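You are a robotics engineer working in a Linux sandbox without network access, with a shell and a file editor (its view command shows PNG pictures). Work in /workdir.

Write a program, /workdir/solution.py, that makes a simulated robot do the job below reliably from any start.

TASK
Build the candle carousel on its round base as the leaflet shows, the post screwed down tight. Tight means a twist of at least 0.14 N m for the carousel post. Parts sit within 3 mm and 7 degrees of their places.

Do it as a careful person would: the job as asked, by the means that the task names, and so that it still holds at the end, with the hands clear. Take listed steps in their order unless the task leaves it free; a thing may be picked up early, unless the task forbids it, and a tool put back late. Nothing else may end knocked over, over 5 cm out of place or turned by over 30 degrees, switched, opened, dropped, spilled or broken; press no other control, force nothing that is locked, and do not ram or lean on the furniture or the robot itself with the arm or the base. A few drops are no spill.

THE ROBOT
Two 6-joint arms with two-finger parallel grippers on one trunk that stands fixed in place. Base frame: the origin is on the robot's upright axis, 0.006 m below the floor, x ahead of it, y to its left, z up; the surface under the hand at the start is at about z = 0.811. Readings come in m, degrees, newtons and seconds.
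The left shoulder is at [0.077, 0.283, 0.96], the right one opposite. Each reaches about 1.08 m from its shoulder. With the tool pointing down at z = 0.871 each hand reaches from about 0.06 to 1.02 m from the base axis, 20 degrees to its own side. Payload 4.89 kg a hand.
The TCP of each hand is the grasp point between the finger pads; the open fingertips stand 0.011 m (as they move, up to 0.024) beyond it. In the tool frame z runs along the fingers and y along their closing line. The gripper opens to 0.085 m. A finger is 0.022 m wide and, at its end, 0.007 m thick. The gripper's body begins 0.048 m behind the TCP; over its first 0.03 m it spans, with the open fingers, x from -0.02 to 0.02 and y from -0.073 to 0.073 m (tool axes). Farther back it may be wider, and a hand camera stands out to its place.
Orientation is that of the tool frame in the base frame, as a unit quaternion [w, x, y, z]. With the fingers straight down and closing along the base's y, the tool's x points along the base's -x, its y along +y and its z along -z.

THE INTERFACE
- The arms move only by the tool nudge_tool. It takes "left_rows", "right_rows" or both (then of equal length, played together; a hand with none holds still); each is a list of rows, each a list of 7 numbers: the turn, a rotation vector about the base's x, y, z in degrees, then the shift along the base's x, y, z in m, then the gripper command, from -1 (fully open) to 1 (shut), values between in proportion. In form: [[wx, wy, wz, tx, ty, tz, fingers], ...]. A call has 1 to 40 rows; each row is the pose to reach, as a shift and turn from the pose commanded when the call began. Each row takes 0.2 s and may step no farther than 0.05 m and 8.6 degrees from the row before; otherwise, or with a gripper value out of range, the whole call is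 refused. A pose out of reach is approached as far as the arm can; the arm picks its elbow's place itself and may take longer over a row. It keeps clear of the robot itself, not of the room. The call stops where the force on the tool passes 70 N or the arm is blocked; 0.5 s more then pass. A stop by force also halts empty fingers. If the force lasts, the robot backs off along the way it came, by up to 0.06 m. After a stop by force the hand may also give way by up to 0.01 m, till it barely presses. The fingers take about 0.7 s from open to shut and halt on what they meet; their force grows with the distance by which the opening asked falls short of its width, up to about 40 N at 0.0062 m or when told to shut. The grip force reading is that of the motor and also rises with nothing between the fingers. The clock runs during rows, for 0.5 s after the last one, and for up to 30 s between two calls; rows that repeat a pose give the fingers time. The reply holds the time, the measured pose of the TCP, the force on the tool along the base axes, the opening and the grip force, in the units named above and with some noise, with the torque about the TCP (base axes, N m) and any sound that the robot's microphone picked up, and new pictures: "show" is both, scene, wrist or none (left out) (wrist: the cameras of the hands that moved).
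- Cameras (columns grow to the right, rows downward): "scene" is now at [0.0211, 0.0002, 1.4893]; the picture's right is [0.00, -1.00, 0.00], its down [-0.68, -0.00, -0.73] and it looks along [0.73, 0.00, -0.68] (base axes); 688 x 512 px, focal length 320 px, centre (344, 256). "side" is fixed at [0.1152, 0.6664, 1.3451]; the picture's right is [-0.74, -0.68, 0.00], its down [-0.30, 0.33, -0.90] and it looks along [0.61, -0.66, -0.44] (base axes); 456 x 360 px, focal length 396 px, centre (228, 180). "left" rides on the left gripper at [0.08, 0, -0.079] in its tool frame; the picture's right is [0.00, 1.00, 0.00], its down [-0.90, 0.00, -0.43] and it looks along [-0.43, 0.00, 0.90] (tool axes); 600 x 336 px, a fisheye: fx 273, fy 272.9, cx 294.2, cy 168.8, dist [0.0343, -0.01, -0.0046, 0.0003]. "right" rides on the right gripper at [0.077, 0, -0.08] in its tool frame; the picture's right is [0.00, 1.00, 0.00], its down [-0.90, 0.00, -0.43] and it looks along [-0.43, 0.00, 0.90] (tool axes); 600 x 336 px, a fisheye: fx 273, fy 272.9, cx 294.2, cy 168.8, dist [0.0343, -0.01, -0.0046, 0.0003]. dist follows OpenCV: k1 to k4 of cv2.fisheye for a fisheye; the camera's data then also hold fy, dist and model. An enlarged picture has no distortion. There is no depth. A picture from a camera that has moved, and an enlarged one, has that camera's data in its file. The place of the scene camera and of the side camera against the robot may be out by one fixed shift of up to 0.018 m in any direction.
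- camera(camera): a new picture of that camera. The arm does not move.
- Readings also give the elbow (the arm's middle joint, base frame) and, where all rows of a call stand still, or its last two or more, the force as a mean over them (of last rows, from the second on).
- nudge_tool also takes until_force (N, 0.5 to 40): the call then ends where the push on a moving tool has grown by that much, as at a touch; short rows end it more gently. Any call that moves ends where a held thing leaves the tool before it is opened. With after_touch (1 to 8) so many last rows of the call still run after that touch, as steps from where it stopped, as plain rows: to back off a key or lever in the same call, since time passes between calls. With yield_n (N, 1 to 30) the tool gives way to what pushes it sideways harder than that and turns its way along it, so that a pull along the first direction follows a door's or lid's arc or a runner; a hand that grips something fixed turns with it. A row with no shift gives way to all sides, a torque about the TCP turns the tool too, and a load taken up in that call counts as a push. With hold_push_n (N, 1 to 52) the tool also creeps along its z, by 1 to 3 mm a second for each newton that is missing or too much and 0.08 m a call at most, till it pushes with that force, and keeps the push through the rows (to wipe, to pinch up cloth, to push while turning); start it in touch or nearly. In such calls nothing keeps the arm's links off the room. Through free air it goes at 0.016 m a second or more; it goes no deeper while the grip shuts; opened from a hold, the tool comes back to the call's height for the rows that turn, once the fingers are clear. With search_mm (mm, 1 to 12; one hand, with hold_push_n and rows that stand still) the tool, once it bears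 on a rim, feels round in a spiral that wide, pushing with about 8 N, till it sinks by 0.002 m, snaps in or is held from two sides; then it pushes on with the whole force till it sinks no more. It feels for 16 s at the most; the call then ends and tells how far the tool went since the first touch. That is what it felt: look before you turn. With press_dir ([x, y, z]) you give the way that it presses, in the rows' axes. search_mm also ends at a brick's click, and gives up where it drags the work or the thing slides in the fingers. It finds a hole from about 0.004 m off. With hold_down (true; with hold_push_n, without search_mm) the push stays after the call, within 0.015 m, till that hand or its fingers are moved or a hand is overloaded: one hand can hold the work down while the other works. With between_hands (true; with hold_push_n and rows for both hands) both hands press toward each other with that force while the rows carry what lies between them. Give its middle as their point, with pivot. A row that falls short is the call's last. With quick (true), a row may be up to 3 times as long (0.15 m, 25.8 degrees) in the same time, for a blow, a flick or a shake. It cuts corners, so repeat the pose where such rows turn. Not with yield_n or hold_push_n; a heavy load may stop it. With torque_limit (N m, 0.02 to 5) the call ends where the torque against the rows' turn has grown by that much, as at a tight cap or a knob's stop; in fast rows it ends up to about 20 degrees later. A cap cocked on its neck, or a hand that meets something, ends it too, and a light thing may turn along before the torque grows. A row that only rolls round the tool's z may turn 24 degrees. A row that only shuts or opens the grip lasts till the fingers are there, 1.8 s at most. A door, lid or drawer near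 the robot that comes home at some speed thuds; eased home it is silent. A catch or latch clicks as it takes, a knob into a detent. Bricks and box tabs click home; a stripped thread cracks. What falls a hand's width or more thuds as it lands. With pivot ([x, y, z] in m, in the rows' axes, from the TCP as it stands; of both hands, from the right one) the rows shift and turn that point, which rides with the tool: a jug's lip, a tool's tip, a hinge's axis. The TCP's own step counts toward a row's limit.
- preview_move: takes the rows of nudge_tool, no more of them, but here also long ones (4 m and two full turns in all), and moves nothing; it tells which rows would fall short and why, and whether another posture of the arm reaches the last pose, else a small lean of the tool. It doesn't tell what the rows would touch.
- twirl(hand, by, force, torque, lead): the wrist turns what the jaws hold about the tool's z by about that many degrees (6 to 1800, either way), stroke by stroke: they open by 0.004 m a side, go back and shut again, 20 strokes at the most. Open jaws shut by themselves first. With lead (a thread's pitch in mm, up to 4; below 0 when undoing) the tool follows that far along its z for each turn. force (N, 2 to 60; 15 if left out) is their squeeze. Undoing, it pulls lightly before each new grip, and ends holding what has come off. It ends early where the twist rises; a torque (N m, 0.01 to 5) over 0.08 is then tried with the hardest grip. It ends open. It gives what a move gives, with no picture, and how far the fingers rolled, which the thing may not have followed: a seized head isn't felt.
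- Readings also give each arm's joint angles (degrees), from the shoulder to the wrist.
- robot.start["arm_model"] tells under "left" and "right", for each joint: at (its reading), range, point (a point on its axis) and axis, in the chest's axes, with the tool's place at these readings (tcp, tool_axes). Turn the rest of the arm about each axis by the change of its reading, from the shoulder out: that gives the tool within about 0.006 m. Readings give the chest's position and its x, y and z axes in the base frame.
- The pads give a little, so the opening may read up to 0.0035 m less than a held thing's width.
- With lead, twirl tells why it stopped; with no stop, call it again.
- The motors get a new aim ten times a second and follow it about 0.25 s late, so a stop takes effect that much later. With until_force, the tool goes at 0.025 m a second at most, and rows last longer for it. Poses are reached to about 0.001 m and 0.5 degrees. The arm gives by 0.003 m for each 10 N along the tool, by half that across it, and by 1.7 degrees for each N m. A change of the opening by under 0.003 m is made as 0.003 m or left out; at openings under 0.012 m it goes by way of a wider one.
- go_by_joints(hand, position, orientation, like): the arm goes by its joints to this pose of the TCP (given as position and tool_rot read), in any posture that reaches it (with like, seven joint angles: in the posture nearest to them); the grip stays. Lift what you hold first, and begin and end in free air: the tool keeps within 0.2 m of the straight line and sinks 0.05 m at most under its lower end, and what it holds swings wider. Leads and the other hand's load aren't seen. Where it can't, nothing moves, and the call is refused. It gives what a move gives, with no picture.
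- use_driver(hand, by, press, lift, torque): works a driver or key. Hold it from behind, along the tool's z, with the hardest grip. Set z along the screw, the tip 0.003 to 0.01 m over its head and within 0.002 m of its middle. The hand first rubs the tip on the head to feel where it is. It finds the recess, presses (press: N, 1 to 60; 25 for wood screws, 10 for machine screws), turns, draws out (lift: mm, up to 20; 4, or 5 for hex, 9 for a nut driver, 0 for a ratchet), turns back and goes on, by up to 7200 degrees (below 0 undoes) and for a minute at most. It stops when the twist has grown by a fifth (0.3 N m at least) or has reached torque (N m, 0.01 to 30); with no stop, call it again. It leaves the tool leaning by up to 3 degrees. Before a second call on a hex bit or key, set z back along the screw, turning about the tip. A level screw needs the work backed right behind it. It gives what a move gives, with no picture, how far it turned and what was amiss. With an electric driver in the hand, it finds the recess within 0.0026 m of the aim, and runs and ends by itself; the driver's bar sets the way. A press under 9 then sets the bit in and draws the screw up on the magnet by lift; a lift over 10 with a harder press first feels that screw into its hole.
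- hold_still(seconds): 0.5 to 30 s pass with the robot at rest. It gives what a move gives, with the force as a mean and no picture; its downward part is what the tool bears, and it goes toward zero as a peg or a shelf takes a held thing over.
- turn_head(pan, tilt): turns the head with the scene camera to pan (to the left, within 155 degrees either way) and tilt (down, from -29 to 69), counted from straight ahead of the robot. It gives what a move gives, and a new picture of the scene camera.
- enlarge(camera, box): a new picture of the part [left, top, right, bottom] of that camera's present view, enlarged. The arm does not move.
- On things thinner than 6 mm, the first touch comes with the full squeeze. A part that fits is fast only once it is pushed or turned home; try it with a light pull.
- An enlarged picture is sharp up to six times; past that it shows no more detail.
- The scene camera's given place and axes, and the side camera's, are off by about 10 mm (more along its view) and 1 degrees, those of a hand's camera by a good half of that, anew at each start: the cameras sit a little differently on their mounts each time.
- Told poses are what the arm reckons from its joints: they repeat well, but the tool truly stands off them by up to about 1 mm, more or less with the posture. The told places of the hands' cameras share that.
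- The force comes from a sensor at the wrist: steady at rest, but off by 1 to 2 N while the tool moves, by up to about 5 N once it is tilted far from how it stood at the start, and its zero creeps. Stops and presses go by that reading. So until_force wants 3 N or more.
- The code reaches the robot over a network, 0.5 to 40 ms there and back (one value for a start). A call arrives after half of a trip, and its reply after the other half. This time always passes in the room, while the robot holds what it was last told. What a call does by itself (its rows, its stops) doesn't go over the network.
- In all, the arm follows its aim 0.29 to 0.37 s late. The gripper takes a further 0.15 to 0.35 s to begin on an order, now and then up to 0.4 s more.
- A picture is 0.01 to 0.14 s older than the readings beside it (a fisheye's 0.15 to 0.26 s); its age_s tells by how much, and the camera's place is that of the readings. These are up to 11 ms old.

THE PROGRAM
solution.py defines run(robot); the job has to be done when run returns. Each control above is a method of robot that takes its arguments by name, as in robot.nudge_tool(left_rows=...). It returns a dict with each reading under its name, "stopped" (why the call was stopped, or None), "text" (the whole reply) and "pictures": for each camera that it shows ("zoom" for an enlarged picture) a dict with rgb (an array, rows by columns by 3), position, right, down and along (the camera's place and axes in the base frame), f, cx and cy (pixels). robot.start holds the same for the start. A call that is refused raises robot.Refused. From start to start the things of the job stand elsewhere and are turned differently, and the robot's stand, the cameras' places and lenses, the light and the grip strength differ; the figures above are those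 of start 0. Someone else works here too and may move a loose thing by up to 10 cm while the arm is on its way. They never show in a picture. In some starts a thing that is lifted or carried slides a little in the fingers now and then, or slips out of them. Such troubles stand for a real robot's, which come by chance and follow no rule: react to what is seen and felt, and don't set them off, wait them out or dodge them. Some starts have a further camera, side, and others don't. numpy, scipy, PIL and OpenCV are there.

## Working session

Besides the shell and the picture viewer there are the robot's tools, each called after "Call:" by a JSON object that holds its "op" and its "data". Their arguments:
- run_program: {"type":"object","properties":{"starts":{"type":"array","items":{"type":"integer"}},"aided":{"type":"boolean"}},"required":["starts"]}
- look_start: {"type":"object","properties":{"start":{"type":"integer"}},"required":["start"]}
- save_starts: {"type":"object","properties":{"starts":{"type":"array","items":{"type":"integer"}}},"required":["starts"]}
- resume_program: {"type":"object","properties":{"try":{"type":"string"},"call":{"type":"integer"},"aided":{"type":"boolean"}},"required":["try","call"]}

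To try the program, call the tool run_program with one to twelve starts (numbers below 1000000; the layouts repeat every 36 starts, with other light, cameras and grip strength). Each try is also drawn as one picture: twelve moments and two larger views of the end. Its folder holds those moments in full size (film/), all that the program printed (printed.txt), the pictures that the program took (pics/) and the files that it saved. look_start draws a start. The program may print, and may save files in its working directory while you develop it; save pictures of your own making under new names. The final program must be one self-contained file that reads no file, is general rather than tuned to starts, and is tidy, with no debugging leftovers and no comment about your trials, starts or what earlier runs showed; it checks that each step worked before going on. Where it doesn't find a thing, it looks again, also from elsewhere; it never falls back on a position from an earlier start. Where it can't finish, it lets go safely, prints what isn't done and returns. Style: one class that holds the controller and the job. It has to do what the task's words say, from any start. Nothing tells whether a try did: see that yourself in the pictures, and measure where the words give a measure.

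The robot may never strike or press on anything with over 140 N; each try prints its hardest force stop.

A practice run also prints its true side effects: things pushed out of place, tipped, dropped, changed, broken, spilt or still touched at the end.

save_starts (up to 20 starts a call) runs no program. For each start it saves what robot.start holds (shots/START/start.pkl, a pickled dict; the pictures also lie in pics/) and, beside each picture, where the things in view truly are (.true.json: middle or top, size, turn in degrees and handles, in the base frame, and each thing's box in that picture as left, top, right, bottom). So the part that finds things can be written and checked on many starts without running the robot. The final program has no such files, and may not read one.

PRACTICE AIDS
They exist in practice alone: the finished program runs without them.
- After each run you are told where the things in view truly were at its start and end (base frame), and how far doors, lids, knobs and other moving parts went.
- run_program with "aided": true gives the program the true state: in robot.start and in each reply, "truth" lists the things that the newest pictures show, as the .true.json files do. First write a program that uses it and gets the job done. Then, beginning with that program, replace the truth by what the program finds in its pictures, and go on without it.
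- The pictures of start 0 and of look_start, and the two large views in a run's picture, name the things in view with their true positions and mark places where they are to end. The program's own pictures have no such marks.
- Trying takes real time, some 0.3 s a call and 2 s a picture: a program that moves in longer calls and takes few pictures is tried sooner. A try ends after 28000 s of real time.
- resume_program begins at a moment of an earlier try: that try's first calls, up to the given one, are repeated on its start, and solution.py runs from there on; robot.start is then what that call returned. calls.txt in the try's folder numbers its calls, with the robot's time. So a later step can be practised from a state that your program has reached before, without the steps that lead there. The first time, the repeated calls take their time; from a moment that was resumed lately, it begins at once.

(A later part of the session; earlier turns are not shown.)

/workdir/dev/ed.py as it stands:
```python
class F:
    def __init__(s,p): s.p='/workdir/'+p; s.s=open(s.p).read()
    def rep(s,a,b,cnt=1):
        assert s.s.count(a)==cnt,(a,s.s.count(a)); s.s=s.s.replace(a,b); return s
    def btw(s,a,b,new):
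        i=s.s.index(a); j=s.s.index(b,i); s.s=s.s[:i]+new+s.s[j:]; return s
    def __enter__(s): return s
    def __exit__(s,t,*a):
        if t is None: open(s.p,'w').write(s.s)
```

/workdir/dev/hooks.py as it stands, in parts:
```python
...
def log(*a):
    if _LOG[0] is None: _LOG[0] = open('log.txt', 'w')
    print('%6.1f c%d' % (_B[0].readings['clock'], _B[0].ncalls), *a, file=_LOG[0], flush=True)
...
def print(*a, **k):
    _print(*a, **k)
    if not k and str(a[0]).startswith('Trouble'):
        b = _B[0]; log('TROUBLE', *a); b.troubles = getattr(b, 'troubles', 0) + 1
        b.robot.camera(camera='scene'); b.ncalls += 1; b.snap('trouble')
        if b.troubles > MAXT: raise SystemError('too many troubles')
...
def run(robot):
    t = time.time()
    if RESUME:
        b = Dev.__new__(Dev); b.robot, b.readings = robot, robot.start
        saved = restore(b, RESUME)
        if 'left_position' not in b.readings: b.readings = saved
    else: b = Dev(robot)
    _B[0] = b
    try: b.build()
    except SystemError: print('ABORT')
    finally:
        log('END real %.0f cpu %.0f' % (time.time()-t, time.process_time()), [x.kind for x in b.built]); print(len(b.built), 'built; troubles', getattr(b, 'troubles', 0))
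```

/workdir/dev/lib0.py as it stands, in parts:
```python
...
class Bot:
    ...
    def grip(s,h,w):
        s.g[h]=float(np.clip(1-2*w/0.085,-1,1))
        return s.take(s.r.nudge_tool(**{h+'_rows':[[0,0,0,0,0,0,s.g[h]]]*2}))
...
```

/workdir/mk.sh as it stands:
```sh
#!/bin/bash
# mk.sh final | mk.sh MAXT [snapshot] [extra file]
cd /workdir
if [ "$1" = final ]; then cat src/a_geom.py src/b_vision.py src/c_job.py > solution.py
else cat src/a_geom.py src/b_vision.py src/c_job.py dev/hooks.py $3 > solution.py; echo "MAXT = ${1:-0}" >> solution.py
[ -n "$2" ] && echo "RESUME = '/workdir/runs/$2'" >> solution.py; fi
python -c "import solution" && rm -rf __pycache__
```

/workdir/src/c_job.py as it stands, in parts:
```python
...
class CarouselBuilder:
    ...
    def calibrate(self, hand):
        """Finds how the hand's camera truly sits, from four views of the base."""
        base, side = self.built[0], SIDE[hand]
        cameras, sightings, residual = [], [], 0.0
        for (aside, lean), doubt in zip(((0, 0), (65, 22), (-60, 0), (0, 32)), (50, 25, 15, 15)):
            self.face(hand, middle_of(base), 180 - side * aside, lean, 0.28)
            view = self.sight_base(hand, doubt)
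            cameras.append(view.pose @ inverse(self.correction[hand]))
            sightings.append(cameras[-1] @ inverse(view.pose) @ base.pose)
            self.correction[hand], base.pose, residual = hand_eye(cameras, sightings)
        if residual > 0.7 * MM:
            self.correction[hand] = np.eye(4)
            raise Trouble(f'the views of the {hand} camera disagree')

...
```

Call:
{"op": "run_program", "data": {"starts": [39,49,50,52,55,62], "aided": true}}

```text
start 39: the program crashed; ended at 69 s after 55 calls; force stops 0; side effects: none; picture: runs/018_start39/film.png
truly, at the start (base frame, m): carousel base middle [0.523, 0.036, 0.831], turned -68.0 degrees; carousel platform middle [0.527, -0.485, 0.819], turned 0.0 degrees; toy fir tree middle [0.746, 0.004, 0.838], turned 129.0 degrees; toy fir tree middle [0.599, 0.183, 0.821], turned -149.0 degrees; toy fir tree middle [0.738, 0.252, 0.838], turned 162.0 degrees; carousel sleeve middle [0.803, 0.0, 0.863], turned -97.0 degrees; carousel fan wheel middle [0.532, -0.233, 0.828], turned 158.0 degrees; short red candle middle [0.827, 0.199, 0.852], turned -97.0 degrees; short red candle middle [0.821, 0.149, 0.852], turned -97.0 degrees; short red candle middle [0.815, 0.1, 0.852], turned -97.0 degrees; short red candle middle [0.809, 0.05, 0.852], turned -97.0 degrees; carousel post middle [0.789, 0.289, 0.901], turned -78.0 degrees; tonearm needle middle [0.565, 0.502, 0.913], slid to 0.0001 (shut 0.0, open 0.012); slow waltzes record middle [0.592, 0.325, 0.809], turned -12.0 degrees; tonearm middle [0.709, 0.495, 0.92], turned to 0.0 degrees (shut 0.0, open 39.0); record player volume knob middle [0.495, 0.523, 0.844], turned to 0.0 degrees (shut 0.0, open 200.0)
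truly, at the end (base frame, m): carousel base middle [0.523, 0.036, 0.831], turned -68.0 degrees; carousel platform middle [0.527, -0.485, 0.819], turned 0.0 degrees; toy fir tree middle [0.746, 0.004, 0.838], turned 129.0 degrees; toy fir tree middle [0.599, 0.183, 0.821], turned -149.0 degrees; toy fir tree middle [0.738, 0.252, 0.838], turned 162.0 degrees; carousel sleeve middle [0.803, 0.0, 0.863], turned -97.0 degrees; carousel fan wheel middle [0.532, -0.233, 0.828], turned 158.0 degrees; short red candle middle [0.827, 0.199, 0.852], turned -97.0 degrees; short red candle middle [0.821, 0.149, 0.852], turned -97.0 degrees; short red candle middle [0.815, 0.1, 0.852], turned -97.0 degrees; short red candle middle [0.809, 0.05, 0.852], turned -97.0 degrees; carousel post middle [0.789, 0.289, 0.901], turned -78.0 degrees; tonearm needle middle [0.565, 0.502, 0.913], slid to 0.0001 (shut 0.0, open 0.012); record player volume knob middle [0.495, 0.523, 0.844], turned to 0.0 degrees (shut 0.0, open 200.0); record player speed switch middle [0.502, 0.603, 0.84], turned to -0.0 degrees (shut 0.0, open 50.0); tonearm middle [0.709, 0.495, 0.92], turned to 0.0 degrees (shut 0.0, open 39.0)
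truly, parts that move: tonearm needle slides from 0 (shut) to 12 (open) mm: 0.1 at the start, 0.1 to 0.1 on the way, 0.1 at the end; tonearm turns from 0 (shut) to 39 (open) degrees: 0 at the start, 0 to 0 on the way, 0 at the end; record player volume knob turns from 0 (shut) to 200 (open) degrees: 0 at the start, 0 to 0 on the way, 0 at the end; record player speed switch turns from 0 (shut) to 50 (open) degrees: -0 at the start, -0 to -0 on the way, -0 at the end; sideboard top right drawer slides from 0 (shut) to 290 (open) mm: 0 at the start, 0 to 0 on the way, 0 at the end; sideboard top left drawer slides from 0 (shut) to 290 (open) mm: 0 at the start, 0 to 0 on the way, 0 at the end
1 built; troubles 0
Traceback (most recent call last):
  File "solution.py", line 1614, in run
    try: b.build()
         ~~~~~~~^^
  File "solution.py", line 1473, in build
    self.perform(tasks[self.done])
    ~~~~~~~~~~~~^^^^^^^^^^^^^^^^^^
  File "solution.py", line 1542, in perform
    return super().perform(task)
           ~~~~~~~~~~~~~~~^^^^^^
  File "solution.py", line 1488, in perform
    task.do()
    ~~~~~~~^^
  File "solution.py", line 1345, in add
    plan = self.plan(kind)
  File "solution.py", line 1539, in plan
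    log('PLAN', kind, p.hand, 'cost %.2f' % p.cost, 'take', tdesc(p.part.pose @ p.grip), 'cpu %.1f' % (time.process_time()-t)); return p
                                                                  ~~~~~~~~~~~~^~~~~~~~
ValueError: matmul: Input operand 1 does not have enough dimensions (has 0, gufunc core with signature (n?,k),(k,m?)->(n?,m?) requires 1)

start 49: the program ran to its end; ended at 175 s after 138 calls; force stops 0; side effects: none; picture: runs/018_start49/film.png
truly, at the start (base frame, m): carousel base middle [0.549, 0.157, 0.832], turned -86.0 degrees; carousel platform middle [0.567, -0.21, 0.823], turned -110.0 degrees; toy fir tree middle [0.534, 0.258, 0.831], turned -10.0 degrees; toy fir tree middle [0.605, 0.564, 0.843], turned -123.0 degrees; toy fir tree middle [0.576, 0.359, 0.844], turned -166.0 degrees; carousel sleeve middle [0.791, 0.275, 0.867], turned -75.0 degrees; carousel fan wheel middle [0.577, -0.039, 0.832], turned 101.0 degrees; short red candle middle [0.739, 0.468, 0.856], turned -75.0 degrees; short red candle middle [0.752, 0.419, 0.856], turned -75.0 degrees; short red candle middle [0.765, 0.371, 0.856], turned -75.0 degrees; short red candle middle [0.778, 0.323, 0.856], turned -75.0 degrees; carousel post middle [0.762, 0.551, 0.904], turned -100.0 degrees; tonearm needle middle [0.493, 0.76, 0.916], slid to 0.0001 (shut 0.0, open 0.012); tonearm middle [0.636, 0.775, 0.923], turned to 0.0 degrees (shut 0.0, open 39.0); slow waltzes record middle [0.512, 0.597, 0.813], turned 10.0 degrees; record player volume knob middle [0.42, 0.769, 0.848], turned to 0.0 degrees (shut 0.0, open 200.0)
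truly, at the end (base frame, m): carousel base middle [0.549, 0.157, 0.832], turned -86.0 degrees; carousel platform middle [0.567, -0.21, 0.823], turned -110.0 degrees; toy fir tree middle [0.534, 0.258, 0.831], turned -10.0 degrees; toy fir tree middle [0.605, 0.564, 0.843], turned -123.0 degrees; toy fir tree middle [0.576, 0.359, 0.844], turned -166.0 degrees; carousel sleeve middle [0.791, 0.275, 0.867], turned -75.0 degrees; carousel fan wheel middle [0.577, -0.039, 0.832], turned 101.0 degrees; short red candle middle [0.739, 0.468, 0.856], turned -75.0 degrees; short red candle middle [0.752, 0.419, 0.856], turned -75.0 degrees; short red candle middle [0.765, 0.371, 0.856], turned -75.0 degrees; short red candle middle [0.778, 0.323, 0.856], turned -75.0 degrees; carousel post middle [0.762, 0.551, 0.904], turned -100.0 degrees; harbor songs record middle [0.559, 0.375, 0.813], turned 35.0 degrees; sideboard top right drawer middle [0.605, 0.081, 0.66], slid to 0.0 (shut 0.0, open 0.29); slow waltzes record middle [0.512, 0.597, 0.813], turned 10.0 degrees; tonearm needle middle [0.493, 0.76, 0.916], slid to 0.0001 (shut 0.0, open 0.012)
truly, parts that move: tonearm needle slides from 0 (shut) to 12 (open) mm: 0.1 at the start, 0.1 to 0.1 on the way, 0.1 at the end; tonearm turns from 0 (shut) to 39 (open) degrees: 0 at the start, 0 to 0 on the way, 0 at the end; record player volume knob turns from 0 (shut) to 200 (open) degrees: 0 at the start, 0 to 0 on the way, 0 at the end; sideboard top right drawer slides from 0 (shut) to 290 (open) mm: 0 at the start, 0 to 0 on the way, 0 at the end
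Trouble: the views of the right camera disagree.
Trouble: the views of the right camera disagree.
Trouble: the views of the right camera disagree.
Trouble: the views of the right camera disagree.
Trouble: the views of the right camera disagree.
ABORT
1 built; troubles 5

start 50: the program crashed; ended at 72 s after 56 calls; force stops 0; side effects: none; picture: runs/018_start50/film.png
truly, at the start (base frame, m): carousel base middle [0.603, 0.006, 0.826], turned -78.0 degrees; carousel platform middle [0.636, -0.336, 0.817], turned 112.0 degrees; toy fir tree middle [0.77, 0.154, 0.817], turned 94.0 degrees; toy fir tree middle [0.634, 0.27, 0.838], turned -37.0 degrees; toy fir tree middle [0.667, 0.237, 0.837], turned 129.0 degrees; carousel sleeve middle [0.83, 0.139, 0.861], turned -85.0 degrees; carousel fan wheel middle [0.619, -0.187, 0.826], turned -85.0 degrees; short red candle middle [0.814, 0.339, 0.85], turned -85.0 degrees; short red candle middle [0.818, 0.289, 0.85], turned -85.0 degrees; short red candle middle [0.822, 0.239, 0.85], turned -85.0 degrees; short red candle middle [0.826, 0.189, 0.85], turned -85.0 degrees; carousel post middle [0.725, 0.418, 0.898], turned -79.0 degrees; candle carousel leaflet middle [0.833, -0.137, 0.938], turned -83.0 degrees; slow waltzes record middle [0.59, 0.428, 0.807], turned 7.0 degrees; harbor songs record middle [0.657, 0.238, 0.807], turned 46.0 degrees; tonearm middle [0.68, 0.631, 0.917], turned to 0.0 degrees (shut 0.0, open 39.0)
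truly, at the end (base frame, m): carousel base middle [0.603, 0.006, 0.826], turned -78.0 degrees; carousel platform middle [0.636, -0.336, 0.817], turned 112.0 degrees; toy fir tree middle [0.77, 0.154, 0.817], turned 94.0 degrees; toy fir tree middle [0.634, 0.27, 0.838], turned -37.0 degrees; toy fir tree middle [0.667, 0.237, 0.837], turned 129.0 degrees; carousel sleeve middle [0.83, 0.139, 0.861], turned -85.0 degrees; carousel fan wheel middle [0.619, -0.187, 0.826], turned -85.0 degrees; short red candle middle [0.814, 0.339, 0.85], turned -85.0 degrees; short red candle middle [0.818, 0.289, 0.85], turned -85.0 degrees; short red candle middle [0.822, 0.239, 0.85], turned -85.0 degrees; short red candle middle [0.826, 0.189, 0.85], turned -85.0 degrees; carousel post middle [0.725, 0.418, 0.898], turned -79.0 degrees; tonearm needle middle [0.537, 0.615, 0.91], slid to 0.0001 (shut 0.0, open 0.012); record player volume knob middle [0.464, 0.624, 0.842], turned to 0.0 degrees (shut 0.0, open 200.0); tonearm middle [0.68, 0.631, 0.917], turned to 0.0 degrees (shut 0.0, open 39.0); slow waltzes record middle [0.59, 0.428, 0.807], turned 7.0 degrees
truly, parts that move: tonearm turns from 0 (shut) to 39 (open) degrees: 0 at the start, 0 to 0 on the way, 0 at the end; tonearm needle slides from 0 (shut) to 12 (open) mm: 0.1 at the start, 0.1 to 0.1 on the way, 0.1 at the end; record player volume knob turns from 0 (shut) to 200 (open) degrees: 0 at the start, 0 to 0 on the way, 0 at the end; sideboard top right drawer slides from 0 (shut) to 290 (open) mm: 0 at the start, 0 to 0 on the way, 0 at the end
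1 built; troubles 0
Traceback (most recent call last):
  File "solution.py", line 1614, in run
    try: b.build()
         ~~~~~~~^^
  File "solution.py", line 1473, in build
    self.perform(tasks[self.done])
    ~~~~~~~~~~~~^^^^^^^^^^^^^^^^^^
  File "solution.py", line 1542, in perform
    return super().perform(task)
           ~~~~~~~~~~~~~~~^^^^^^
  File "solution.py", line 1488, in perform
    task.do()
    ~~~~~~~^^
  File "solution.py", line 1345, in add
    plan = self.plan(kind)
  File "solution.py", line 1539, in plan
    log('PLAN', kind, p.hand, 'cost %.2f' % p.cost, 'take', tdesc(p.part.pose @ p.grip), 'cpu %.1f' % (time.process_time()-t)); return p
                                                                  ~~~~~~~~~~~~^~~~~~~~
ValueError: matmul: Input operand 1 does not have enough dimensions (has 0, gufunc core with signature (n?,k),(k,m?)->(n?,m?) requires 1)

start 52: the program crashed; ended at 78 s after 59 calls; force stops 0; side effects: none; picture: runs/018_start52/film.png
truly, at the start (base frame, m): carousel base middle [0.736, 0.116, 0.832], turned -79.0 degrees; carousel platform middle [0.776, -0.216, 0.823], turned -103.0 degrees; toy fir tree middle [0.853, 0.283, 0.842], turned -128.0 degrees; toy fir tree middle [0.875, 0.354, 0.842], turned -114.0 degrees; toy fir tree middle [0.678, 0.276, 0.844], turned -89.0 degrees; carousel sleeve middle [0.964, 0.323, 0.867], turned -75.0 degrees; carousel fan wheel middle [0.766, -0.062, 0.832], turned -78.0 degrees; short red candle middle [0.913, 0.516, 0.856], turned -75.0 degrees; short red candle middle [0.925, 0.468, 0.856], turned -75.0 degrees; short red candle middle [0.938, 0.42, 0.856], turned -75.0 degrees; short red candle middle [0.951, 0.371, 0.856], turned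 -75.0 degrees; carousel post middle [0.83, 0.543, 0.904], turned -83.0 degrees; slow waltzes record middle [0.669, 0.533, 0.813], turned 12.0 degrees; harbor songs record middle [0.711, 0.338, 0.813], turned 42.0 degrees; tonearm needle middle [0.599, 0.715, 0.917], slid to 0.0001 (shut 0.0, open 0.012); record player volume knob middle [0.526, 0.718, 0.848], turned to 0.0 degrees (shut 0.0, open 200.0)
truly, at the end (base frame, m): carousel base middle [0.736, 0.116, 0.832], turned -79.0 degrees; carousel platform middle [0.776, -0.216, 0.823], turned -103.0 degrees; toy fir tree middle [0.853, 0.283, 0.842], turned -128.0 degrees; toy fir tree middle [0.875, 0.354, 0.842], turned -114.0 degrees; toy fir tree middle [0.678, 0.276, 0.844], turned -89.0 degrees; carousel sleeve middle [0.964, 0.323, 0.867], turned -75.0 degrees; carousel fan wheel middle [0.766, -0.062, 0.832], turned -78.0 degrees; short red candle middle [0.913, 0.516, 0.856], turned -75.0 degrees; short red candle middle [0.925, 0.468, 0.856], turned -75.0 degrees; short red candle middle [0.938, 0.42, 0.856], turned -75.0 degrees; short red candle middle [0.951, 0.371, 0.856], turned -75.0 degrees; carousel post middle [0.83, 0.543, 0.904], turned -83.0 degrees; tonearm needle middle [0.599, 0.715, 0.917], slid to 0.0001 (shut 0.0, open 0.012)
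truly, parts that move: tonearm needle slides from 0 (shut) to 12 (open) mm: 0.1 at the start, 0.1 to 0.1 on the way, 0.1 at the end; record player volume knob turns from 0 (shut) to 200 (open) degrees: 0 at the start, 0 to 0 on the way, 0 at the end; sideboard top right drawer slides from 0 (shut) to 290 (open) mm: 0 at the start, 0 to 0 on the way, 0 at the end
1 built; troubles 0
Traceback (most recent call last):
  File "solution.py", line 1614, in run
    try: b.build()
         ~~~~~~~^^
  File "solution.py", line 1473, in build
    self.perform(tasks[self.done])
    ~~~~~~~~~~~~^^^^^^^^^^^^^^^^^^
  File "solution.py", line 1542, in perform
    return super().perform(task)
           ~~~~~~~~~~~~~~~^^^^^^
  File "solution.py", line 1488, in perform
    task.do()
    ~~~~~~~^^
  File "solution.py", line 1345, in add
    plan = self.plan(kind)
  File "solution.py", line 1539, in plan
    log('PLAN', kind, p.hand, 'cost %.2f' % p.cost, 'take', tdesc(p.part.pose @ p.grip), 'cpu %.1f' % (time.process_time()-t)); return p
                                                                  ~~~~~~~~~~~~^~~~~~~~
ValueError: matmul: Input operand 1 does not have enough dimensions (has 0, gufunc core with signature (n?,k),(k,m?)->(n?,m?) requires 1)

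start 55: the program crashed; ended at 71 s after 55 calls; force stops 0; side effects: none; picture: runs/018_start55/film.png
truly, at the start (base frame, m): carousel base middle [0.577, 0.143, 0.825], turned -117.0 degrees; carousel platform middle [0.56, -0.301, 0.814], turned 29.0 degrees; toy fir tree middle [0.729, 0.222, 0.834], turned 116.0 degrees; toy fir tree middle [0.792, 0.336, 0.833], turned 100.0 degrees; toy fir tree middle [0.658, 0.335, 0.815], turned 22.0 degrees; carousel sleeve middle [0.872, 0.129, 0.858], turned -92.0 degrees; carousel fan wheel middle [0.58, -0.119, 0.823], turned -91.0 degrees; short red candle middle [0.881, 0.329, 0.847], turned -92.0 degrees; short red candle middle [0.878, 0.279, 0.847], turned -92.0 degrees; short red candle middle [0.876, 0.229, 0.847], turned -92.0 degrees; short red candle middle [0.874, 0.179, 0.847], turned -92.0 degrees; carousel post middle [0.813, 0.423, 0.896], turned -63.0 degrees; tonearm needle middle [0.624, 0.652, 0.908], slid to 0.0001 (shut 0.0, open 0.012); candle carousel leaflet middle [0.79, -0.186, 0.936], turned -93.0 degrees; slow waltzes record middle [0.61, 0.467, 0.804], turned 4.0 degrees; tonearm middle [0.768, 0.643, 0.915], turned to 0.0 degrees (shut 0.0, open 39.0)
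truly, at the end (base frame, m): carousel base middle [0.577, 0.143, 0.825], turned -117.0 degrees; carousel platform middle [0.56, -0.301, 0.814], turned 29.0 degrees; toy fir tree middle [0.729, 0.222, 0.834], turned 116.0 degrees; toy fir tree middle [0.792, 0.336, 0.833], turned 100.0 degrees; toy fir tree middle [0.658, 0.335, 0.815], turned 22.0 degrees; carousel sleeve middle [0.872, 0.129, 0.858], turned -92.0 degrees; carousel fan wheel middle [0.58, -0.119, 0.823], turned -91.0 degrees; short red candle middle [0.881, 0.329, 0.847], turned -92.0 degrees; short red candle middle [0.878, 0.279, 0.847], turned -92.0 degrees; short red candle middle [0.876, 0.229, 0.847], turned -92.0 degrees; short red candle middle [0.874, 0.179, 0.847], turned -92.0 degrees; carousel post middle [0.813, 0.423, 0.896], turned -63.0 degrees; tonearm needle middle [0.624, 0.652, 0.908], slid to 0.0001 (shut 0.0, open 0.012); handset middle [0.687, -0.452, 0.869], turned -94.0 degrees; desk phone zero key middle [0.646, -0.548, 0.841], slid to -0.0 (shut 0.0, open 0.002); slow waltzes record middle [0.61, 0.467, 0.804], turned 4.0 degrees
truly, parts that move: tonearm needle slides from 0 (shut) to 12 (open) mm: 0.1 at the start, 0.1 to 0.1 on the way, 0.1 at the end; tonearm turns from 0 (shut) to 39 (open) degrees: 0 at the start, 0 to 0 on the way, 0 at the end; desk phone zero key slides from 0 (shut) to 2 (open) mm: -0 at the start, -0 to -0 on the way, -0 at the end; sideboard top right drawer slides from 0 (shut) to 290 (open) mm: 0 at the start, 0 to 0 on the way, 0 at the end; sideboard top left drawer slides from 0 (shut) to 290 (open) mm: 0 at the start, 0 to 0 on the way, 0 at the end
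1 built; troubles 0
Traceback (most recent call last):
  File "solution.py", line 1614, in run
    try: b.build()
         ~~~~~~~^^
  File "solution.py", line 1473, in build
    self.perform(tasks[self.done])
    ~~~~~~~~~~~~^^^^^^^^^^^^^^^^^^
  File "solution.py", line 1542, in perform
    return super().perform(task)
           ~~~~~~~~~~~~~~~^^^^^^
  File "solution.py", line 1488, in perform
    task.do()
    ~~~~~~~^^
  File "solution.py", line 1345, in add
    plan = self.plan(kind)
  File "solution.py", line 1539, in plan
    log('PLAN', kind, p.hand, 'cost %.2f' % p.cost, 'take', tdesc(p.part.pose @ p.grip), 'cpu %.1f' % (time.process_time()-t)); return p
                                                                  ~~~~~~~~~~~~^~~~~~~~
ValueError: matmul: Input operand 1 does not have enough dimensions (has 0, gufunc core with signature (n?,k),(k,m?)->(n?,m?) requires 1)

start 62: the program crashed; ended at 69 s after 55 calls; force stops 0; side effects: none; picture: runs/018_start62/film.png
truly, at the start (base frame, m): carousel base middle [0.566, 0.048, 0.837], turned 26.0 degrees; carousel platform middle [0.526, -0.473, 0.825], turned -22.0 degrees; toy fir tree middle [0.604, -0.191, 0.844], turned 16.0 degrees; toy fir tree middle [0.825, 0.18, 0.844], turned -95.0 degrees; toy fir tree middle [0.798, 0.039, 0.844], turned -178.0 degrees; carousel sleeve middle [0.861, -0.014, 0.869], turned -95.0 degrees; carousel fan wheel middle [0.552, -0.298, 0.834], turned -99.0 degrees; short red candle middle [0.878, 0.186, 0.858], turned -95.0 degrees; short red candle middle [0.874, 0.136, 0.858], turned -95.0 degrees; short red candle middle [0.87, 0.086, 0.858], turned -95.0 degrees; short red candle middle [0.865, 0.036, 0.858], turned -95.0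 degrees; carousel post middle [0.78, 0.262, 0.907], turned -111.0 degrees; candle carousel leaflet middle [0.78, -0.341, 0.947], turned -96.0 degrees; harbor songs record middle [0.632, 0.097, 0.815], turned 23.0 degrees; slow waltzes record middle [0.656, 0.296, 0.815], turned -7.0 degrees; tonearm needle middle [0.649, 0.491, 0.919], slid to 0.0001 (shut 0.0, open 0.012)
truly, at the end (base frame, m): carousel base middle [0.566, 0.048, 0.837], turned 26.0 degrees; carousel platform middle [0.526, -0.473, 0.825], turned -22.0 degrees; toy fir tree middle [0.604, -0.191, 0.844], turned 16.0 degrees; toy fir tree middle [0.825, 0.18, 0.844], turned -95.0 degrees; toy fir tree middle [0.798, 0.039, 0.844], turned -178.0 degrees; carousel sleeve middle [0.861, -0.014, 0.869], turned -95.0 degrees; carousel fan wheel middle [0.552, -0.298, 0.834], turned -99.0 degrees; short red candle middle [0.878, 0.186, 0.858], turned -95.0 degrees; short red candle middle [0.874, 0.136, 0.858], turned -95.0 degrees; short red candle middle [0.87, 0.086, 0.858], turned -95.0 degrees; short red candle middle [0.865, 0.036, 0.858], turned -95.0 degrees; carousel post middle [0.78, 0.262, 0.907], turned -111.0 degrees; tonearm needle middle [0.649, 0.491, 0.919], slid to 0.0001 (shut 0.0, open 0.012); record player volume knob middle [0.581, 0.517, 0.85], turned to 0.0 degrees (shut 0.0, open 200.0); record player speed switch middle [0.594, 0.595, 0.846], turned to -0.0 degrees (shut 0.0, open 50.0); handset middle [0.64, -0.615, 0.88], turned -97.0 degrees
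truly, parts that move: tonearm needle slides from 0 (shut) to 12 (open) mm: 0.1 at the start, 0.1 to 0.1 on the way, 0.1 at the end; record player volume knob turns from 0 (shut) to 200 (open) degrees: 0 at the start, 0 to 0 on the way, 0 at the end; record player speed switch turns from 0 (shut) to 50 (open) degrees: -0 at the start, -0 to -0 on the way, -0 at the end; sideboard top right drawer slides from 0 (shut) to 290 (open) mm: 0 at the start, 0 to 0 on the way, 0 at the end; sideboard top left drawer slides from 0 (shut) to 290 (open) mm: 0 at the start, 0 to 0 on the way, 0 at the end
1 built; troubles 0
Traceback (most recent call last):
  File "solution.py", line 1614, in run
    try: b.build()
         ~~~~~~~^^
  File "solution.py", line 1473, in build
    self.perform(tasks[self.done])
    ~~~~~~~~~~~~^^^^^^^^^^^^^^^^^^
  File "solution.py", line 1542, in perform
    return super().perform(task)
           ~~~~~~~~~~~~~~~^^^^^^
  File "solution.py", line 1488, in perform
    task.do()
    ~~~~~~~^^
  File "solution.py", line 1345, in add
    plan = self.plan(kind)
  File "solution.py", line 1539, in plan
    log('PLAN', kind, p.hand, 'cost %.2f' % p.cost, 'take', tdesc(p.part.pose @ p.grip), 'cpu %.1f' % (time.process_time()-t)); return p
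                                                                  ~~~~~~~~~~~~^~~~~~~~
ValueError: matmul: Input operand 1 does not have enough dimensions (has 0, gufunc core with signature (n?,k),(k,m?)->(n?,m?) requires 1)
```

```bash
cd /workdir && python - <<'E'
exec(open('dev/ed.py').read())
with F('dev/hooks.py') as f:
    f.rep("p.part.pose @ p.grip)","p.part.pose @ p.grip.pose)")
    f.rep("    except SystemError: print('ABORT')\n","    except SystemError: print('ABORT')\n    except Exception: print('CRASH'); log(traceback.format_exc())\n")
E
for s in 39 50 52 55 62; do echo == $s; grep -E "handeye" runs/018_start$s/log.txt | cut -c14-150 | tr -s ' '; awk '/STOCK \[/{f=1} f' runs/018_start$s/log.txt | grep -E "fit o" | sed -E 's/.*fit o0*([0-9]+) ([a-z]{2})[a-z ]*\[.*share ([0-9.]+) col ([0-9.]+)( det ([0-9.]+))?/\1\2 \3,\4,\6/; s/0\././g' | tr '\n' ' '; echo; grep "STOCK done" runs/018_start$s/log.txt | tail -1| sed -E "s/t\[0. 0.\]//g; s/[(),']//g" | cut -c20-200 | tr -s ' '; done; grep -E "base|handeye" runs/018_start49/log.txt | head -13 | cut -c12-140 | tr -s ' '
```

```text
== 39
 handeye [ 0.72 -7.27 -1.37] [ 0.61 -0.4 0.29] res 0.59 [523.3 35.5 810.6] t[-0.3 -0. ] y22
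 handeye [ 2.02 0.88 -4.24] [-0.47 0.36 0.15] res 0.20 [523.3 36. 809.8] t[-0.2 -0.2] y22
32ba .86,.93, 33fa .86,.82,.61 34pl .88,.93,.58 35ca .82,.90,.65 36ca .84,.86,.63 37ca .82,.89,.60 38ca .84,.90,.59 39tr .86,.95,.54 40tr .82,.82,.53 41tr .29,.88,.25 42tr .84,.50,.25 43po .87,.85,.64 44sl .82,.75,.42 
ne cpu 7.6 {} [leaflet [ 656.6 -269.2 809.8] y-2 0.82 record player [491.9 440.8 809.8] y-3 0.63 phone [ 652. -692.8 809.8] y-10 0.48]
== 50
 handeye [-6.87 1.14 0.3 ] [ 0.1 -0.13 0.71] res 0.22 [602.8 6.2 806. ] t[0. 0.1] y12
 handeye [-4.25 0.88 -4.93] [ 0.43 -0.5 0.15] res 0.34 [602.8 5.9 805.5] t[0. 0.] y12
34ba .86,.96, 35fa .84,.86,.63 36pl .89,.94,.58 37ca .82,.92,.61 38ca .81,.93,.59 39ca .81,.93,.57 40ca .81,.94,.54 41tr .82,.95,.46 42tr .26,.71,.25 43tr .75,.75,.25 44tr .78,.50,.16 45po .89,.82,.63 46sl .86,.82,.46 
ne cpu 7.9 {} [leaflet [ 739.5 -148.8 805.5] y8 0.8 record player [473.3 540.4 805.5] y7 0.63 phone [ 826.6 -552. 805.5] y-2 0.54]
== 52
 handeye [ 5.87 -0.52 -5.55] [ 0.21 0.03 -0.03] res 0.27 [736.7 116.2 811.6] t[-0. 0.1] y11
 handeye [ 0.25 -2.8 2.65] [ 0.27 0.09 -0.24] res 0.33 [736.5 116.2 811.8] t[-0.1 0. ] y11
35ba .81,.96, 36fa .84,.86,.59 37pl .87,.93,.54 38ca .80,.94,.62 39ca .79,.94,.62 40ca .79,.94,.60 41ca .79,.95,.59 42tr .86,.95,.54 43tr .87,.95,.53 44tr .83,.87,.47 45po .89,.79,.66 46sl .91,.94,.62 
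ne cpu 6.2 {} [leaflet [882. 11.2 811.8] y13 0.85 record player [542.6 636.8 811.8] y12 0.62 phone [ 975.2 -398.2 811.8] y12 0.58]
== 55
 handeye [ 0.38 -0.63 13.37] [ 0.01 -0.24 0.05] res 0.39 [577.9 143.6 805.5] t[-0.6 -1.1] y63
 handeye [-7.04 4.34 -1.97] [ 0.5 -0.14 -0.05] res 0.35 [578.1 143.4 805.3] t[-0.6 -1.1] y63
33ba .85,.93, 34fa .84,.88,.65 35pl .88,.94,.64 36ca .80,.94,.66 37ca .81,.94,.64 38ca .80,.93,.63 39ca .78,.95,.63 40tr .82,.95,.54 41tr .58,.95,.52 42tr .84,.95,.52 43tr .24,.94,.30 44tr .80,.50,.30 45po .88,.88,.69 46sl .87,.89,.56 
ne cpu 7.8 {} [leaflet [ 692.5 -179.8 805.3] y-3 0.84 record player [552.7 587.8 805.3] y-3 0.74 phone [ 696. -532.8 805.3] y-10 0.6]
== 62
 handeye [-1.65 -3.73 0.34] [ 0.54 -0.57 0.52] res 0.26 [566. 48.1 816. ] t[-0.2 -0.1] y26
 handeye [-0.44 -0.42 11.96] [0.02 0.3 0.53] res 0.39 [565.4 47.8 816.3] t[-0.1 -0.1] y26
31ba .82,.96, 32fa .86,.90,.63 33pl .86,.96,.61 34ca .80,.92,.61 35ca .80,.92,.61 36ca .80,.91,.61 37ca .80,.94,.60 38tr .81,.92,.51 39tr .77,.77,.49 40tr .80,.95,.49 41po .87,.80,.65 42sl .85,.71,.54 
ne cpu 6.9 {} [leaflet [ 681.3 -328.6 816.3] y-6 0.87 record player [570.2 434.7 816.3] y-7 0.7 phone [ 640.8 -680.8 816.3] y-8 0.52]
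 fit o001 base [570.1 161.7 818.3] t[-0.5 0.3] y4 share 0.85 col 0.94 det 0.63
 fit o015 base [569.4 161.5 819.1] t[-0.4 0.3] y4 share 0.83 col 0.93
 fit o016 base [569.4 161.5 819.1] t[-0.4 0.3] y4 share 0.83 col 0.93
 fit o017 base [543. 156.9 820.7] t[-0.2 -0.4] y4 share 0.83 col 0.95
 fit o018 base [543. 156.9 820.7] t[-0.1 -0.4] y4 share 0.83 col 0.95
 fit o019 base [546.3 147.6 817.2] t[ 0.5 -0.1] y4 share 0.75 col 0.90
 fit o020 base [546.3 147.6 817.2] t[ 0.5 -0.1] y4 share 0.75 col 0.90
 fit o021 base [548.8 154.2 819. ] t[ 0. -0.] y4 share 0.77 col 0.96
 fit o022 base [548.8 154.2 819. ] t[ 0. -0.] y4 share 0.77 col 0.96
 fit o023 base [550.5 156.9 812.3] t[-0.2 0.1] y4 share 0.75 col 0.96
 fit o024 base [550.5 156.9 812.3] t[-0.2 0.1] y4 share 0.75 col 0.96
 handeye [ 1. 1.78 10.78] [-0.17 -0.07 -0.84] res 0.74 [550.1 156.9 812.3] t[-0.2 0. ] y4
 fit o025 base [570.1 161.6 818.3] t[-0.5 0.3] y4 share 0.85 col 0.94 det 0.63
```

```bash
cd /workdir && sed -i 's/if residual > 0.7 \* MM:/if residual > 1.6 * MM:/' src/c_job.py && ./mk.sh 4
```

```text
(no output)
```

Call:
{"op": "run_program", "data": {"starts": [49,50,52,55], "aided": true}}

```text
start 49: the program ran to its end; ended at 962 s after 536 calls; force stops 0; side effects: none; picture: runs/019_start49/film.png
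truly, at the start (base frame, m): carousel base middle [0.549, 0.157, 0.832], turned -86.0 degrees; carousel platform middle [0.567, -0.21, 0.823], turned -110.0 degrees; toy fir tree middle [0.534, 0.258, 0.831], turned -10.0 degrees; toy fir tree middle [0.605, 0.564, 0.843], turned -123.0 degrees; toy fir tree middle [0.576, 0.359, 0.844], turned -166.0 degrees; carousel sleeve middle [0.791, 0.275, 0.867], turned -75.0 degrees; carousel fan wheel middle [0.577, -0.039, 0.832], turned 101.0 degrees; short red candle middle [0.739, 0.468, 0.856], turned -75.0 degrees; short red candle middle [0.752, 0.419, 0.856], turned -75.0 degrees; short red candle middle [0.765, 0.371, 0.856], turned -75.0 degrees; short red candle middle [0.778, 0.323, 0.856], turned -75.0 degrees; carousel post middle [0.762, 0.551, 0.904], turned -100.0 degrees; tonearm needle middle [0.493, 0.76, 0.916], slid to 0.0001 (shut 0.0, open 0.012); tonearm middle [0.636, 0.775, 0.923], turned to 0.0 degrees (shut 0.0, open 39.0); slow waltzes record middle [0.512, 0.597, 0.813], turned 10.0 degrees; record player volume knob middle [0.42, 0.769, 0.848], turned to 0.0 degrees (shut 0.0, open 200.0)
truly, at the end (base frame, m): carousel base middle [0.549, 0.157, 0.832], turned -88.0 degrees; carousel platform middle [0.55, 0.158, 0.877], turned -57.0 degrees; toy fir tree middle [0.548, 0.188, 0.902], turned 149.0 degrees; toy fir tree middle [0.524, 0.141, 0.902], turned -114.0 degrees; toy fir tree middle [0.577, 0.143, 0.902], turned 56.0 degrees; carousel sleeve middle [0.55, 0.158, 0.937], turned -91.0 degrees; carousel fan wheel middle [0.549, 0.158, 1.025], turned 125.0 degrees; short red candle middle [0.598, 0.112, 0.874], turned 21.0 degrees; short red candle middle [0.595, 0.207,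 0.874], turned -164.0 degrees; short red candle middle [0.504, 0.109, 0.874], turned -40.0 degrees; short red candle middle [0.5, 0.203, 0.874], turned -89.0 degrees; carousel post middle [0.549, 0.157, 0.928], turned -141.0 degrees; harbor songs record middle [0.559, 0.375, 0.813], turned 35.0 degrees; slow waltzes record middle [0.512, 0.597, 0.813], turned 10.0 degrees; tonearm needle middle [0.493, 0.76, 0.916], slid to 0.0001 (shut 0.0, open 0.012)
truly, parts that move: tonearm needle slides from 0 (shut) to 12 (open) mm: 0.1 at the start, 0.1 to 0.1 on the way, 0.1 at the end; tonearm turns from 0 (shut) to 39 (open) degrees: 0 at the start, 0 to 0 on the way, 0 at the end; record player volume knob turns from 0 (shut) to 200 (open) degrees: 0 at the start, 0 to 0 on the way, 0 at the end; sideboard top right drawer slides from 0 (shut) to 290 (open) mm: 0 at the start, 0 to 0 on the way, 0 at the end; sideboard top left drawer slides from 0 (shut) to 290 (open) mm: 0 at the start, 0 to 0 on the way, 0 at the end; desk phone zero key slides from 0 (shut) to 2 (open) mm: -0 at the start, -0 to -0 on the way, -0 at the end; desk phone nine key slides from 0 (shut) to 2 (open) mm: -0 at the start, -0 to -0 on the way, -0 at the end
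Trouble: the tree is not where it was.
Trouble: the tree cannot be seated as it is held.
The carousel is built.
12 built; troubles 2

start 50: the program ran to its end; ended at 623 s after 333 calls; force stops 1, the hardest at 70 N; side effects: cc tree1 is still touched; picture: runs/019_start50/film.png
truly, at the start (base frame, m): carousel base middle [0.603, 0.006, 0.826], turned -78.0 degrees; carousel platform middle [0.636, -0.336, 0.817], turned 112.0 degrees; toy fir tree middle [0.77, 0.154, 0.817], turned 94.0 degrees; toy fir tree middle [0.634, 0.27, 0.838], turned -37.0 degrees; toy fir tree middle [0.667, 0.237, 0.837], turned 129.0 degrees; carousel sleeve middle [0.83, 0.139, 0.861], turned -85.0 degrees; carousel fan wheel middle [0.619, -0.187, 0.826], turned -85.0 degrees; short red candle middle [0.814, 0.339, 0.85], turned -85.0 degrees; short red candle middle [0.818, 0.289, 0.85], turned -85.0 degrees; short red candle middle [0.822, 0.239, 0.85], turned -85.0 degrees; short red candle middle [0.826, 0.189, 0.85], turned -85.0 degrees; carousel post middle [0.725, 0.418, 0.898], turned -79.0 degrees; candle carousel leaflet middle [0.833, -0.137, 0.938], turned -83.0 degrees; slow waltzes record middle [0.59, 0.428, 0.807], turned 7.0 degrees; harbor songs record middle [0.657, 0.238, 0.807], turned 46.0 degrees; tonearm middle [0.68, 0.631, 0.917], turned to 0.0 degrees (shut 0.0, open 39.0)
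truly, at the end (base frame, m): carousel base middle [0.601, 0.006, 0.826], turned -86.0 degrees; carousel platform middle [0.601, 0.006, 0.871], turned 138.0 degrees; toy fir tree middle [0.706, 0.142, 0.862], turned 66.0 degrees; toy fir tree middle [0.622, 0.029, 0.896], turned -156.0 degrees; toy fir tree middle [0.611, -0.024, 0.896], turned 120.0 degrees; carousel sleeve middle [0.83, 0.139, 0.861], turned -85.0 degrees; carousel fan wheel middle [0.619, -0.187, 0.826], turned -85.0 degrees; short red candle middle [0.814, 0.339, 0.85], turned -85.0 degrees; short red candle middle [0.818, 0.289, 0.85], turned -85.0 degrees; short red candle middle [0.822, 0.239, 0.85], turned -85.0 degrees; short red candle middle [0.826, 0.189, 0.85], turned -85.0 degrees; carousel post middle [0.601, 0.006, 0.922], turned -129.0 degrees; harbor songs record middle [0.655, 0.238, 0.807], turned 45.0 degrees; candle block middle [0.822, 0.239, 0.818], turned -85.0 degrees; slow waltzes record middle [0.59, 0.428, 0.807], turned 7.0 degrees; sideboard top right drawer middle [0.655, -0.063, 0.654], slid to 0.0 (shut 0.0, open 0.29)
truly, parts that move: tonearm turns from 0 (shut) to 39 (open) degrees: 0 at the start, 0 to 0 on the way, 0 at the end; tonearm needle slides from 0 (shut) to 12 (open) mm: 0.1 at the start, 0.1 to 0.1 on the way, 0.1 at the end; record player volume knob turns from 0 (shut) to 200 (open) degrees: 0 at the start, 0 to 0 on the way, 0 at the end; sideboard top right drawer slides from 0 (shut) to 290 (open) mm: 0 at the start, 0 to 0 on the way, 0 at the end; desk phone zero key slides from 0 (shut) to 2 (open) mm: -0 at the start, -0 to -0 on the way, -0 at the end; desk phone nine key slides from 0 (shut) to 2 (open) mm: -0 at the start, -0 to -0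 on the way, -0 at the end; sideboard top left drawer slides from 0 (shut) to 290 (open) mm: 0 at the start, 0 to 0 on the way, 0 at the end; record player speed switch turns from 0 (shut) to 50 (open) degrees: -0 at the start, -0 to -0 on the way, -0 at the end
Trouble: the tree cannot be seated as it is held.
Trouble: the tree cannot be seated as it is held.
Trouble: the tree cannot be seated as it is held.
Trouble: the tree cannot be seated as it is held.
Trouble: the tree cannot be seated as it is held.
ABORT
5 built; troubles 5

start 52: the program ran to its end; ended at 889 s after 516 calls; force stops 0; side effects: none; picture: runs/019_start52/film.png
truly, at the start (base frame, m): carousel base middle [0.736, 0.116, 0.832], turned -79.0 degrees; carousel platform middle [0.776, -0.216, 0.823], turned -103.0 degrees; toy fir tree middle [0.853, 0.283, 0.842], turned -128.0 degrees; toy fir tree middle [0.875, 0.354, 0.842], turned -114.0 degrees; toy fir tree middle [0.678, 0.276, 0.844], turned -89.0 degrees; carousel sleeve middle [0.964, 0.323, 0.867], turned -75.0 degrees; carousel fan wheel middle [0.766, -0.062, 0.832], turned -78.0 degrees; short red candle middle [0.913, 0.516, 0.856], turned -75.0 degrees; short red candle middle [0.925, 0.468, 0.856], turned -75.0 degrees; short red candle middle [0.938, 0.42, 0.856], turned -75.0 degrees; short red candle middle [0.951, 0.371, 0.856], turned -75.0 degrees; carousel post middle [0.83, 0.543, 0.904], turned -83.0 degrees; slow waltzes record middle [0.669, 0.533, 0.813], turned 12.0 degrees; harbor songs record middle [0.711, 0.338, 0.813], turned 42.0 degrees; tonearm needle middle [0.599, 0.715, 0.917], slid to 0.0001 (shut 0.0, open 0.012); record player volume knob middle [0.526, 0.718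, 0.848], turned to 0.0 degrees (shut 0.0, open 200.0)
truly, at the end (base frame, m): carousel base middle [0.735, 0.114, 0.832], turned -83.0 degrees; carousel platform middle [0.736, 0.114, 0.877], turned -28.0 degrees; toy fir tree middle [0.719, 0.141, 0.902], turned -151.0 degrees; toy fir tree middle [0.767, 0.116, 0.902], turned 90.0 degrees; toy fir tree middle [0.721, 0.086, 0.902], turned -40.0 degrees; carousel sleeve middle [0.735, 0.114, 0.937], turned -82.0 degrees; carousel fan wheel middle [0.735, 0.115, 1.025], turned -60.0 degrees; short red candle middle [0.777, 0.168, 0.874], turned -177.0 degrees; short red candle middle [0.694, 0.062, 0.874], turned -54.0 degrees; short red candle middle [0.682, 0.156, 0.874], turned -80.0 degrees; short red candle middle [0.788, 0.073, 0.874], turned 3.0 degrees; carousel post middle [0.735, 0.114, 0.928], turned -117.0 degrees; tonearm needle middle [0.599, 0.715, 0.917], slid to 0.0001 (shut 0.0, open 0.012)
truly, parts that move: tonearm needle slides from 0 (shut) to 12 (open) mm: 0.1 at the start, 0.1 to 0.1 on the way, 0.1 at the end; record player volume knob turns from 0 (shut) to 200 (open) degrees: 0 at the start, 0 to 0 on the way, 0 at the end; sideboard top right drawer slides from 0 (shut) to 290 (open) mm: 0 at the start, 0 to 0 on the way, 0 at the end; tonearm turns from 0 (shut) to 39 (open) degrees: 0 at the start, 0 to 0 on the way, 0 at the end; desk phone zero key slides from 0 (shut) to 2 (open) mm: -0 at the start, -0 to -0 on the way, -0 at the end; desk phone nine key slides from 0 (shut) to 2 (open) mm: -0 at the start, -0 to -0 on the way, -0 at the end; sideboard top left drawer slides from 0 (shut) to 290 (open) mm: 0 at the start, 0 to 0 on the way, 0 at the end
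The carousel is built.
12 built; troubles 0

start 55: the program ran to its end; ended at 621 s after 347 calls; force stops 0; side effects: none; picture: runs/019_start55/film.png
truly, at the start (base frame, m): carousel base middle [0.577, 0.143, 0.825], turned -117.0 degrees; carousel platform middle [0.56, -0.301, 0.814], turned 29.0 degrees; toy fir tree middle [0.729, 0.222, 0.834], turned 116.0 degrees; toy fir tree middle [0.792, 0.336, 0.833], turned 100.0 degrees; toy fir tree middle [0.658, 0.335, 0.815], turned 22.0 degrees; carousel sleeve middle [0.872, 0.129, 0.858], turned -92.0 degrees; carousel fan wheel middle [0.58, -0.119, 0.823], turned -91.0 degrees; short red candle middle [0.881, 0.329, 0.847], turned -92.0 degrees; short red candle middle [0.878, 0.279, 0.847], turned -92.0 degrees; short red candle middle [0.876, 0.229, 0.847], turned -92.0 degrees; short red candle middle [0.874, 0.179, 0.847], turned -92.0 degrees; carousel post middle [0.813, 0.423, 0.896], turned -63.0 degrees; tonearm needle middle [0.624, 0.652, 0.908], slid to 0.0001 (shut 0.0, open 0.012); candle carousel leaflet middle [0.79, -0.186, 0.936], turned -93.0 degrees; slow waltzes record middle [0.61, 0.467, 0.804], turned 4.0 degrees; tonearm middle [0.768, 0.643, 0.915], turned to 0.0 degrees (shut 0.0, open 39.0)
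truly, at the end (base frame, m): carousel base middle [0.582, 0.143, 0.825], turned -138.0 degrees; carousel platform middle [0.582, 0.143, 0.87], turned 130.0 degrees; toy fir tree middle [0.606, 0.162, 0.896], turned 27.0 degrees; toy fir tree middle [0.587, 0.112, 0.895], turned 179.0 degrees; toy fir tree middle [0.75, 0.163, 0.815], turned 39.0 degrees; carousel sleeve middle [0.872, 0.129, 0.858], turned -92.0 degrees; carousel fan wheel middle [0.58, -0.119, 0.823], turned -91.0 degrees; short red candle middle [0.881, 0.329, 0.847], turned -92.0 degrees; short red candle middle [0.878, 0.279, 0.847], turned -92.0 degrees; short red candle middle [0.876, 0.229, 0.847], turned -92.0 degrees; short red candle middle [0.874, 0.179, 0.847], turned -92.0 degrees; carousel post middle [0.581, 0.141, 0.921], turned -113.0 degrees; harbor songs record middle [0.637, 0.232, 0.804], turned 28.0 degrees; candle block middle [0.876, 0.229, 0.815], turned -92.0 degrees; slow waltzes record middle [0.61, 0.467, 0.804], turned 4.0 degrees; sideboard top left drawer middle [0.647, 0.413, 0.652], slid to 0.0 (shut 0.0, open 0.29)
truly, parts that move: tonearm needle slides from 0 (shut) to 12 (open) mm: 0.1 at the start, 0.1 to 0.1 on the way, 0.1 at the end; tonearm turns from 0 (shut) to 39 (open) degrees: 0 at the start, 0 to 0 on the way, 0 at the end; desk phone zero key slides from 0 (shut) to 2 (open) mm: -0 at the start, -0 to -0 on the way, -0 at the end; sideboard top right drawer slides from 0 (shut) to 290 (open) mm: 0 at the start, 0 to 0 on the way, 0 at the end; sideboard top left drawer slides from 0 (shut) to 290 (open) mm: 0 at the start, 0 to 0 on the way, 0 at the end
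Trouble: the tree is not where it was.
Trouble: the tree is not where it was.
Trouble: the tree cannot be seated as it is held.
Trouble: the tree cannot be seated as it is held.
Trouble: the tree is not where it was.
ABORT
5 built; troubles 5
```

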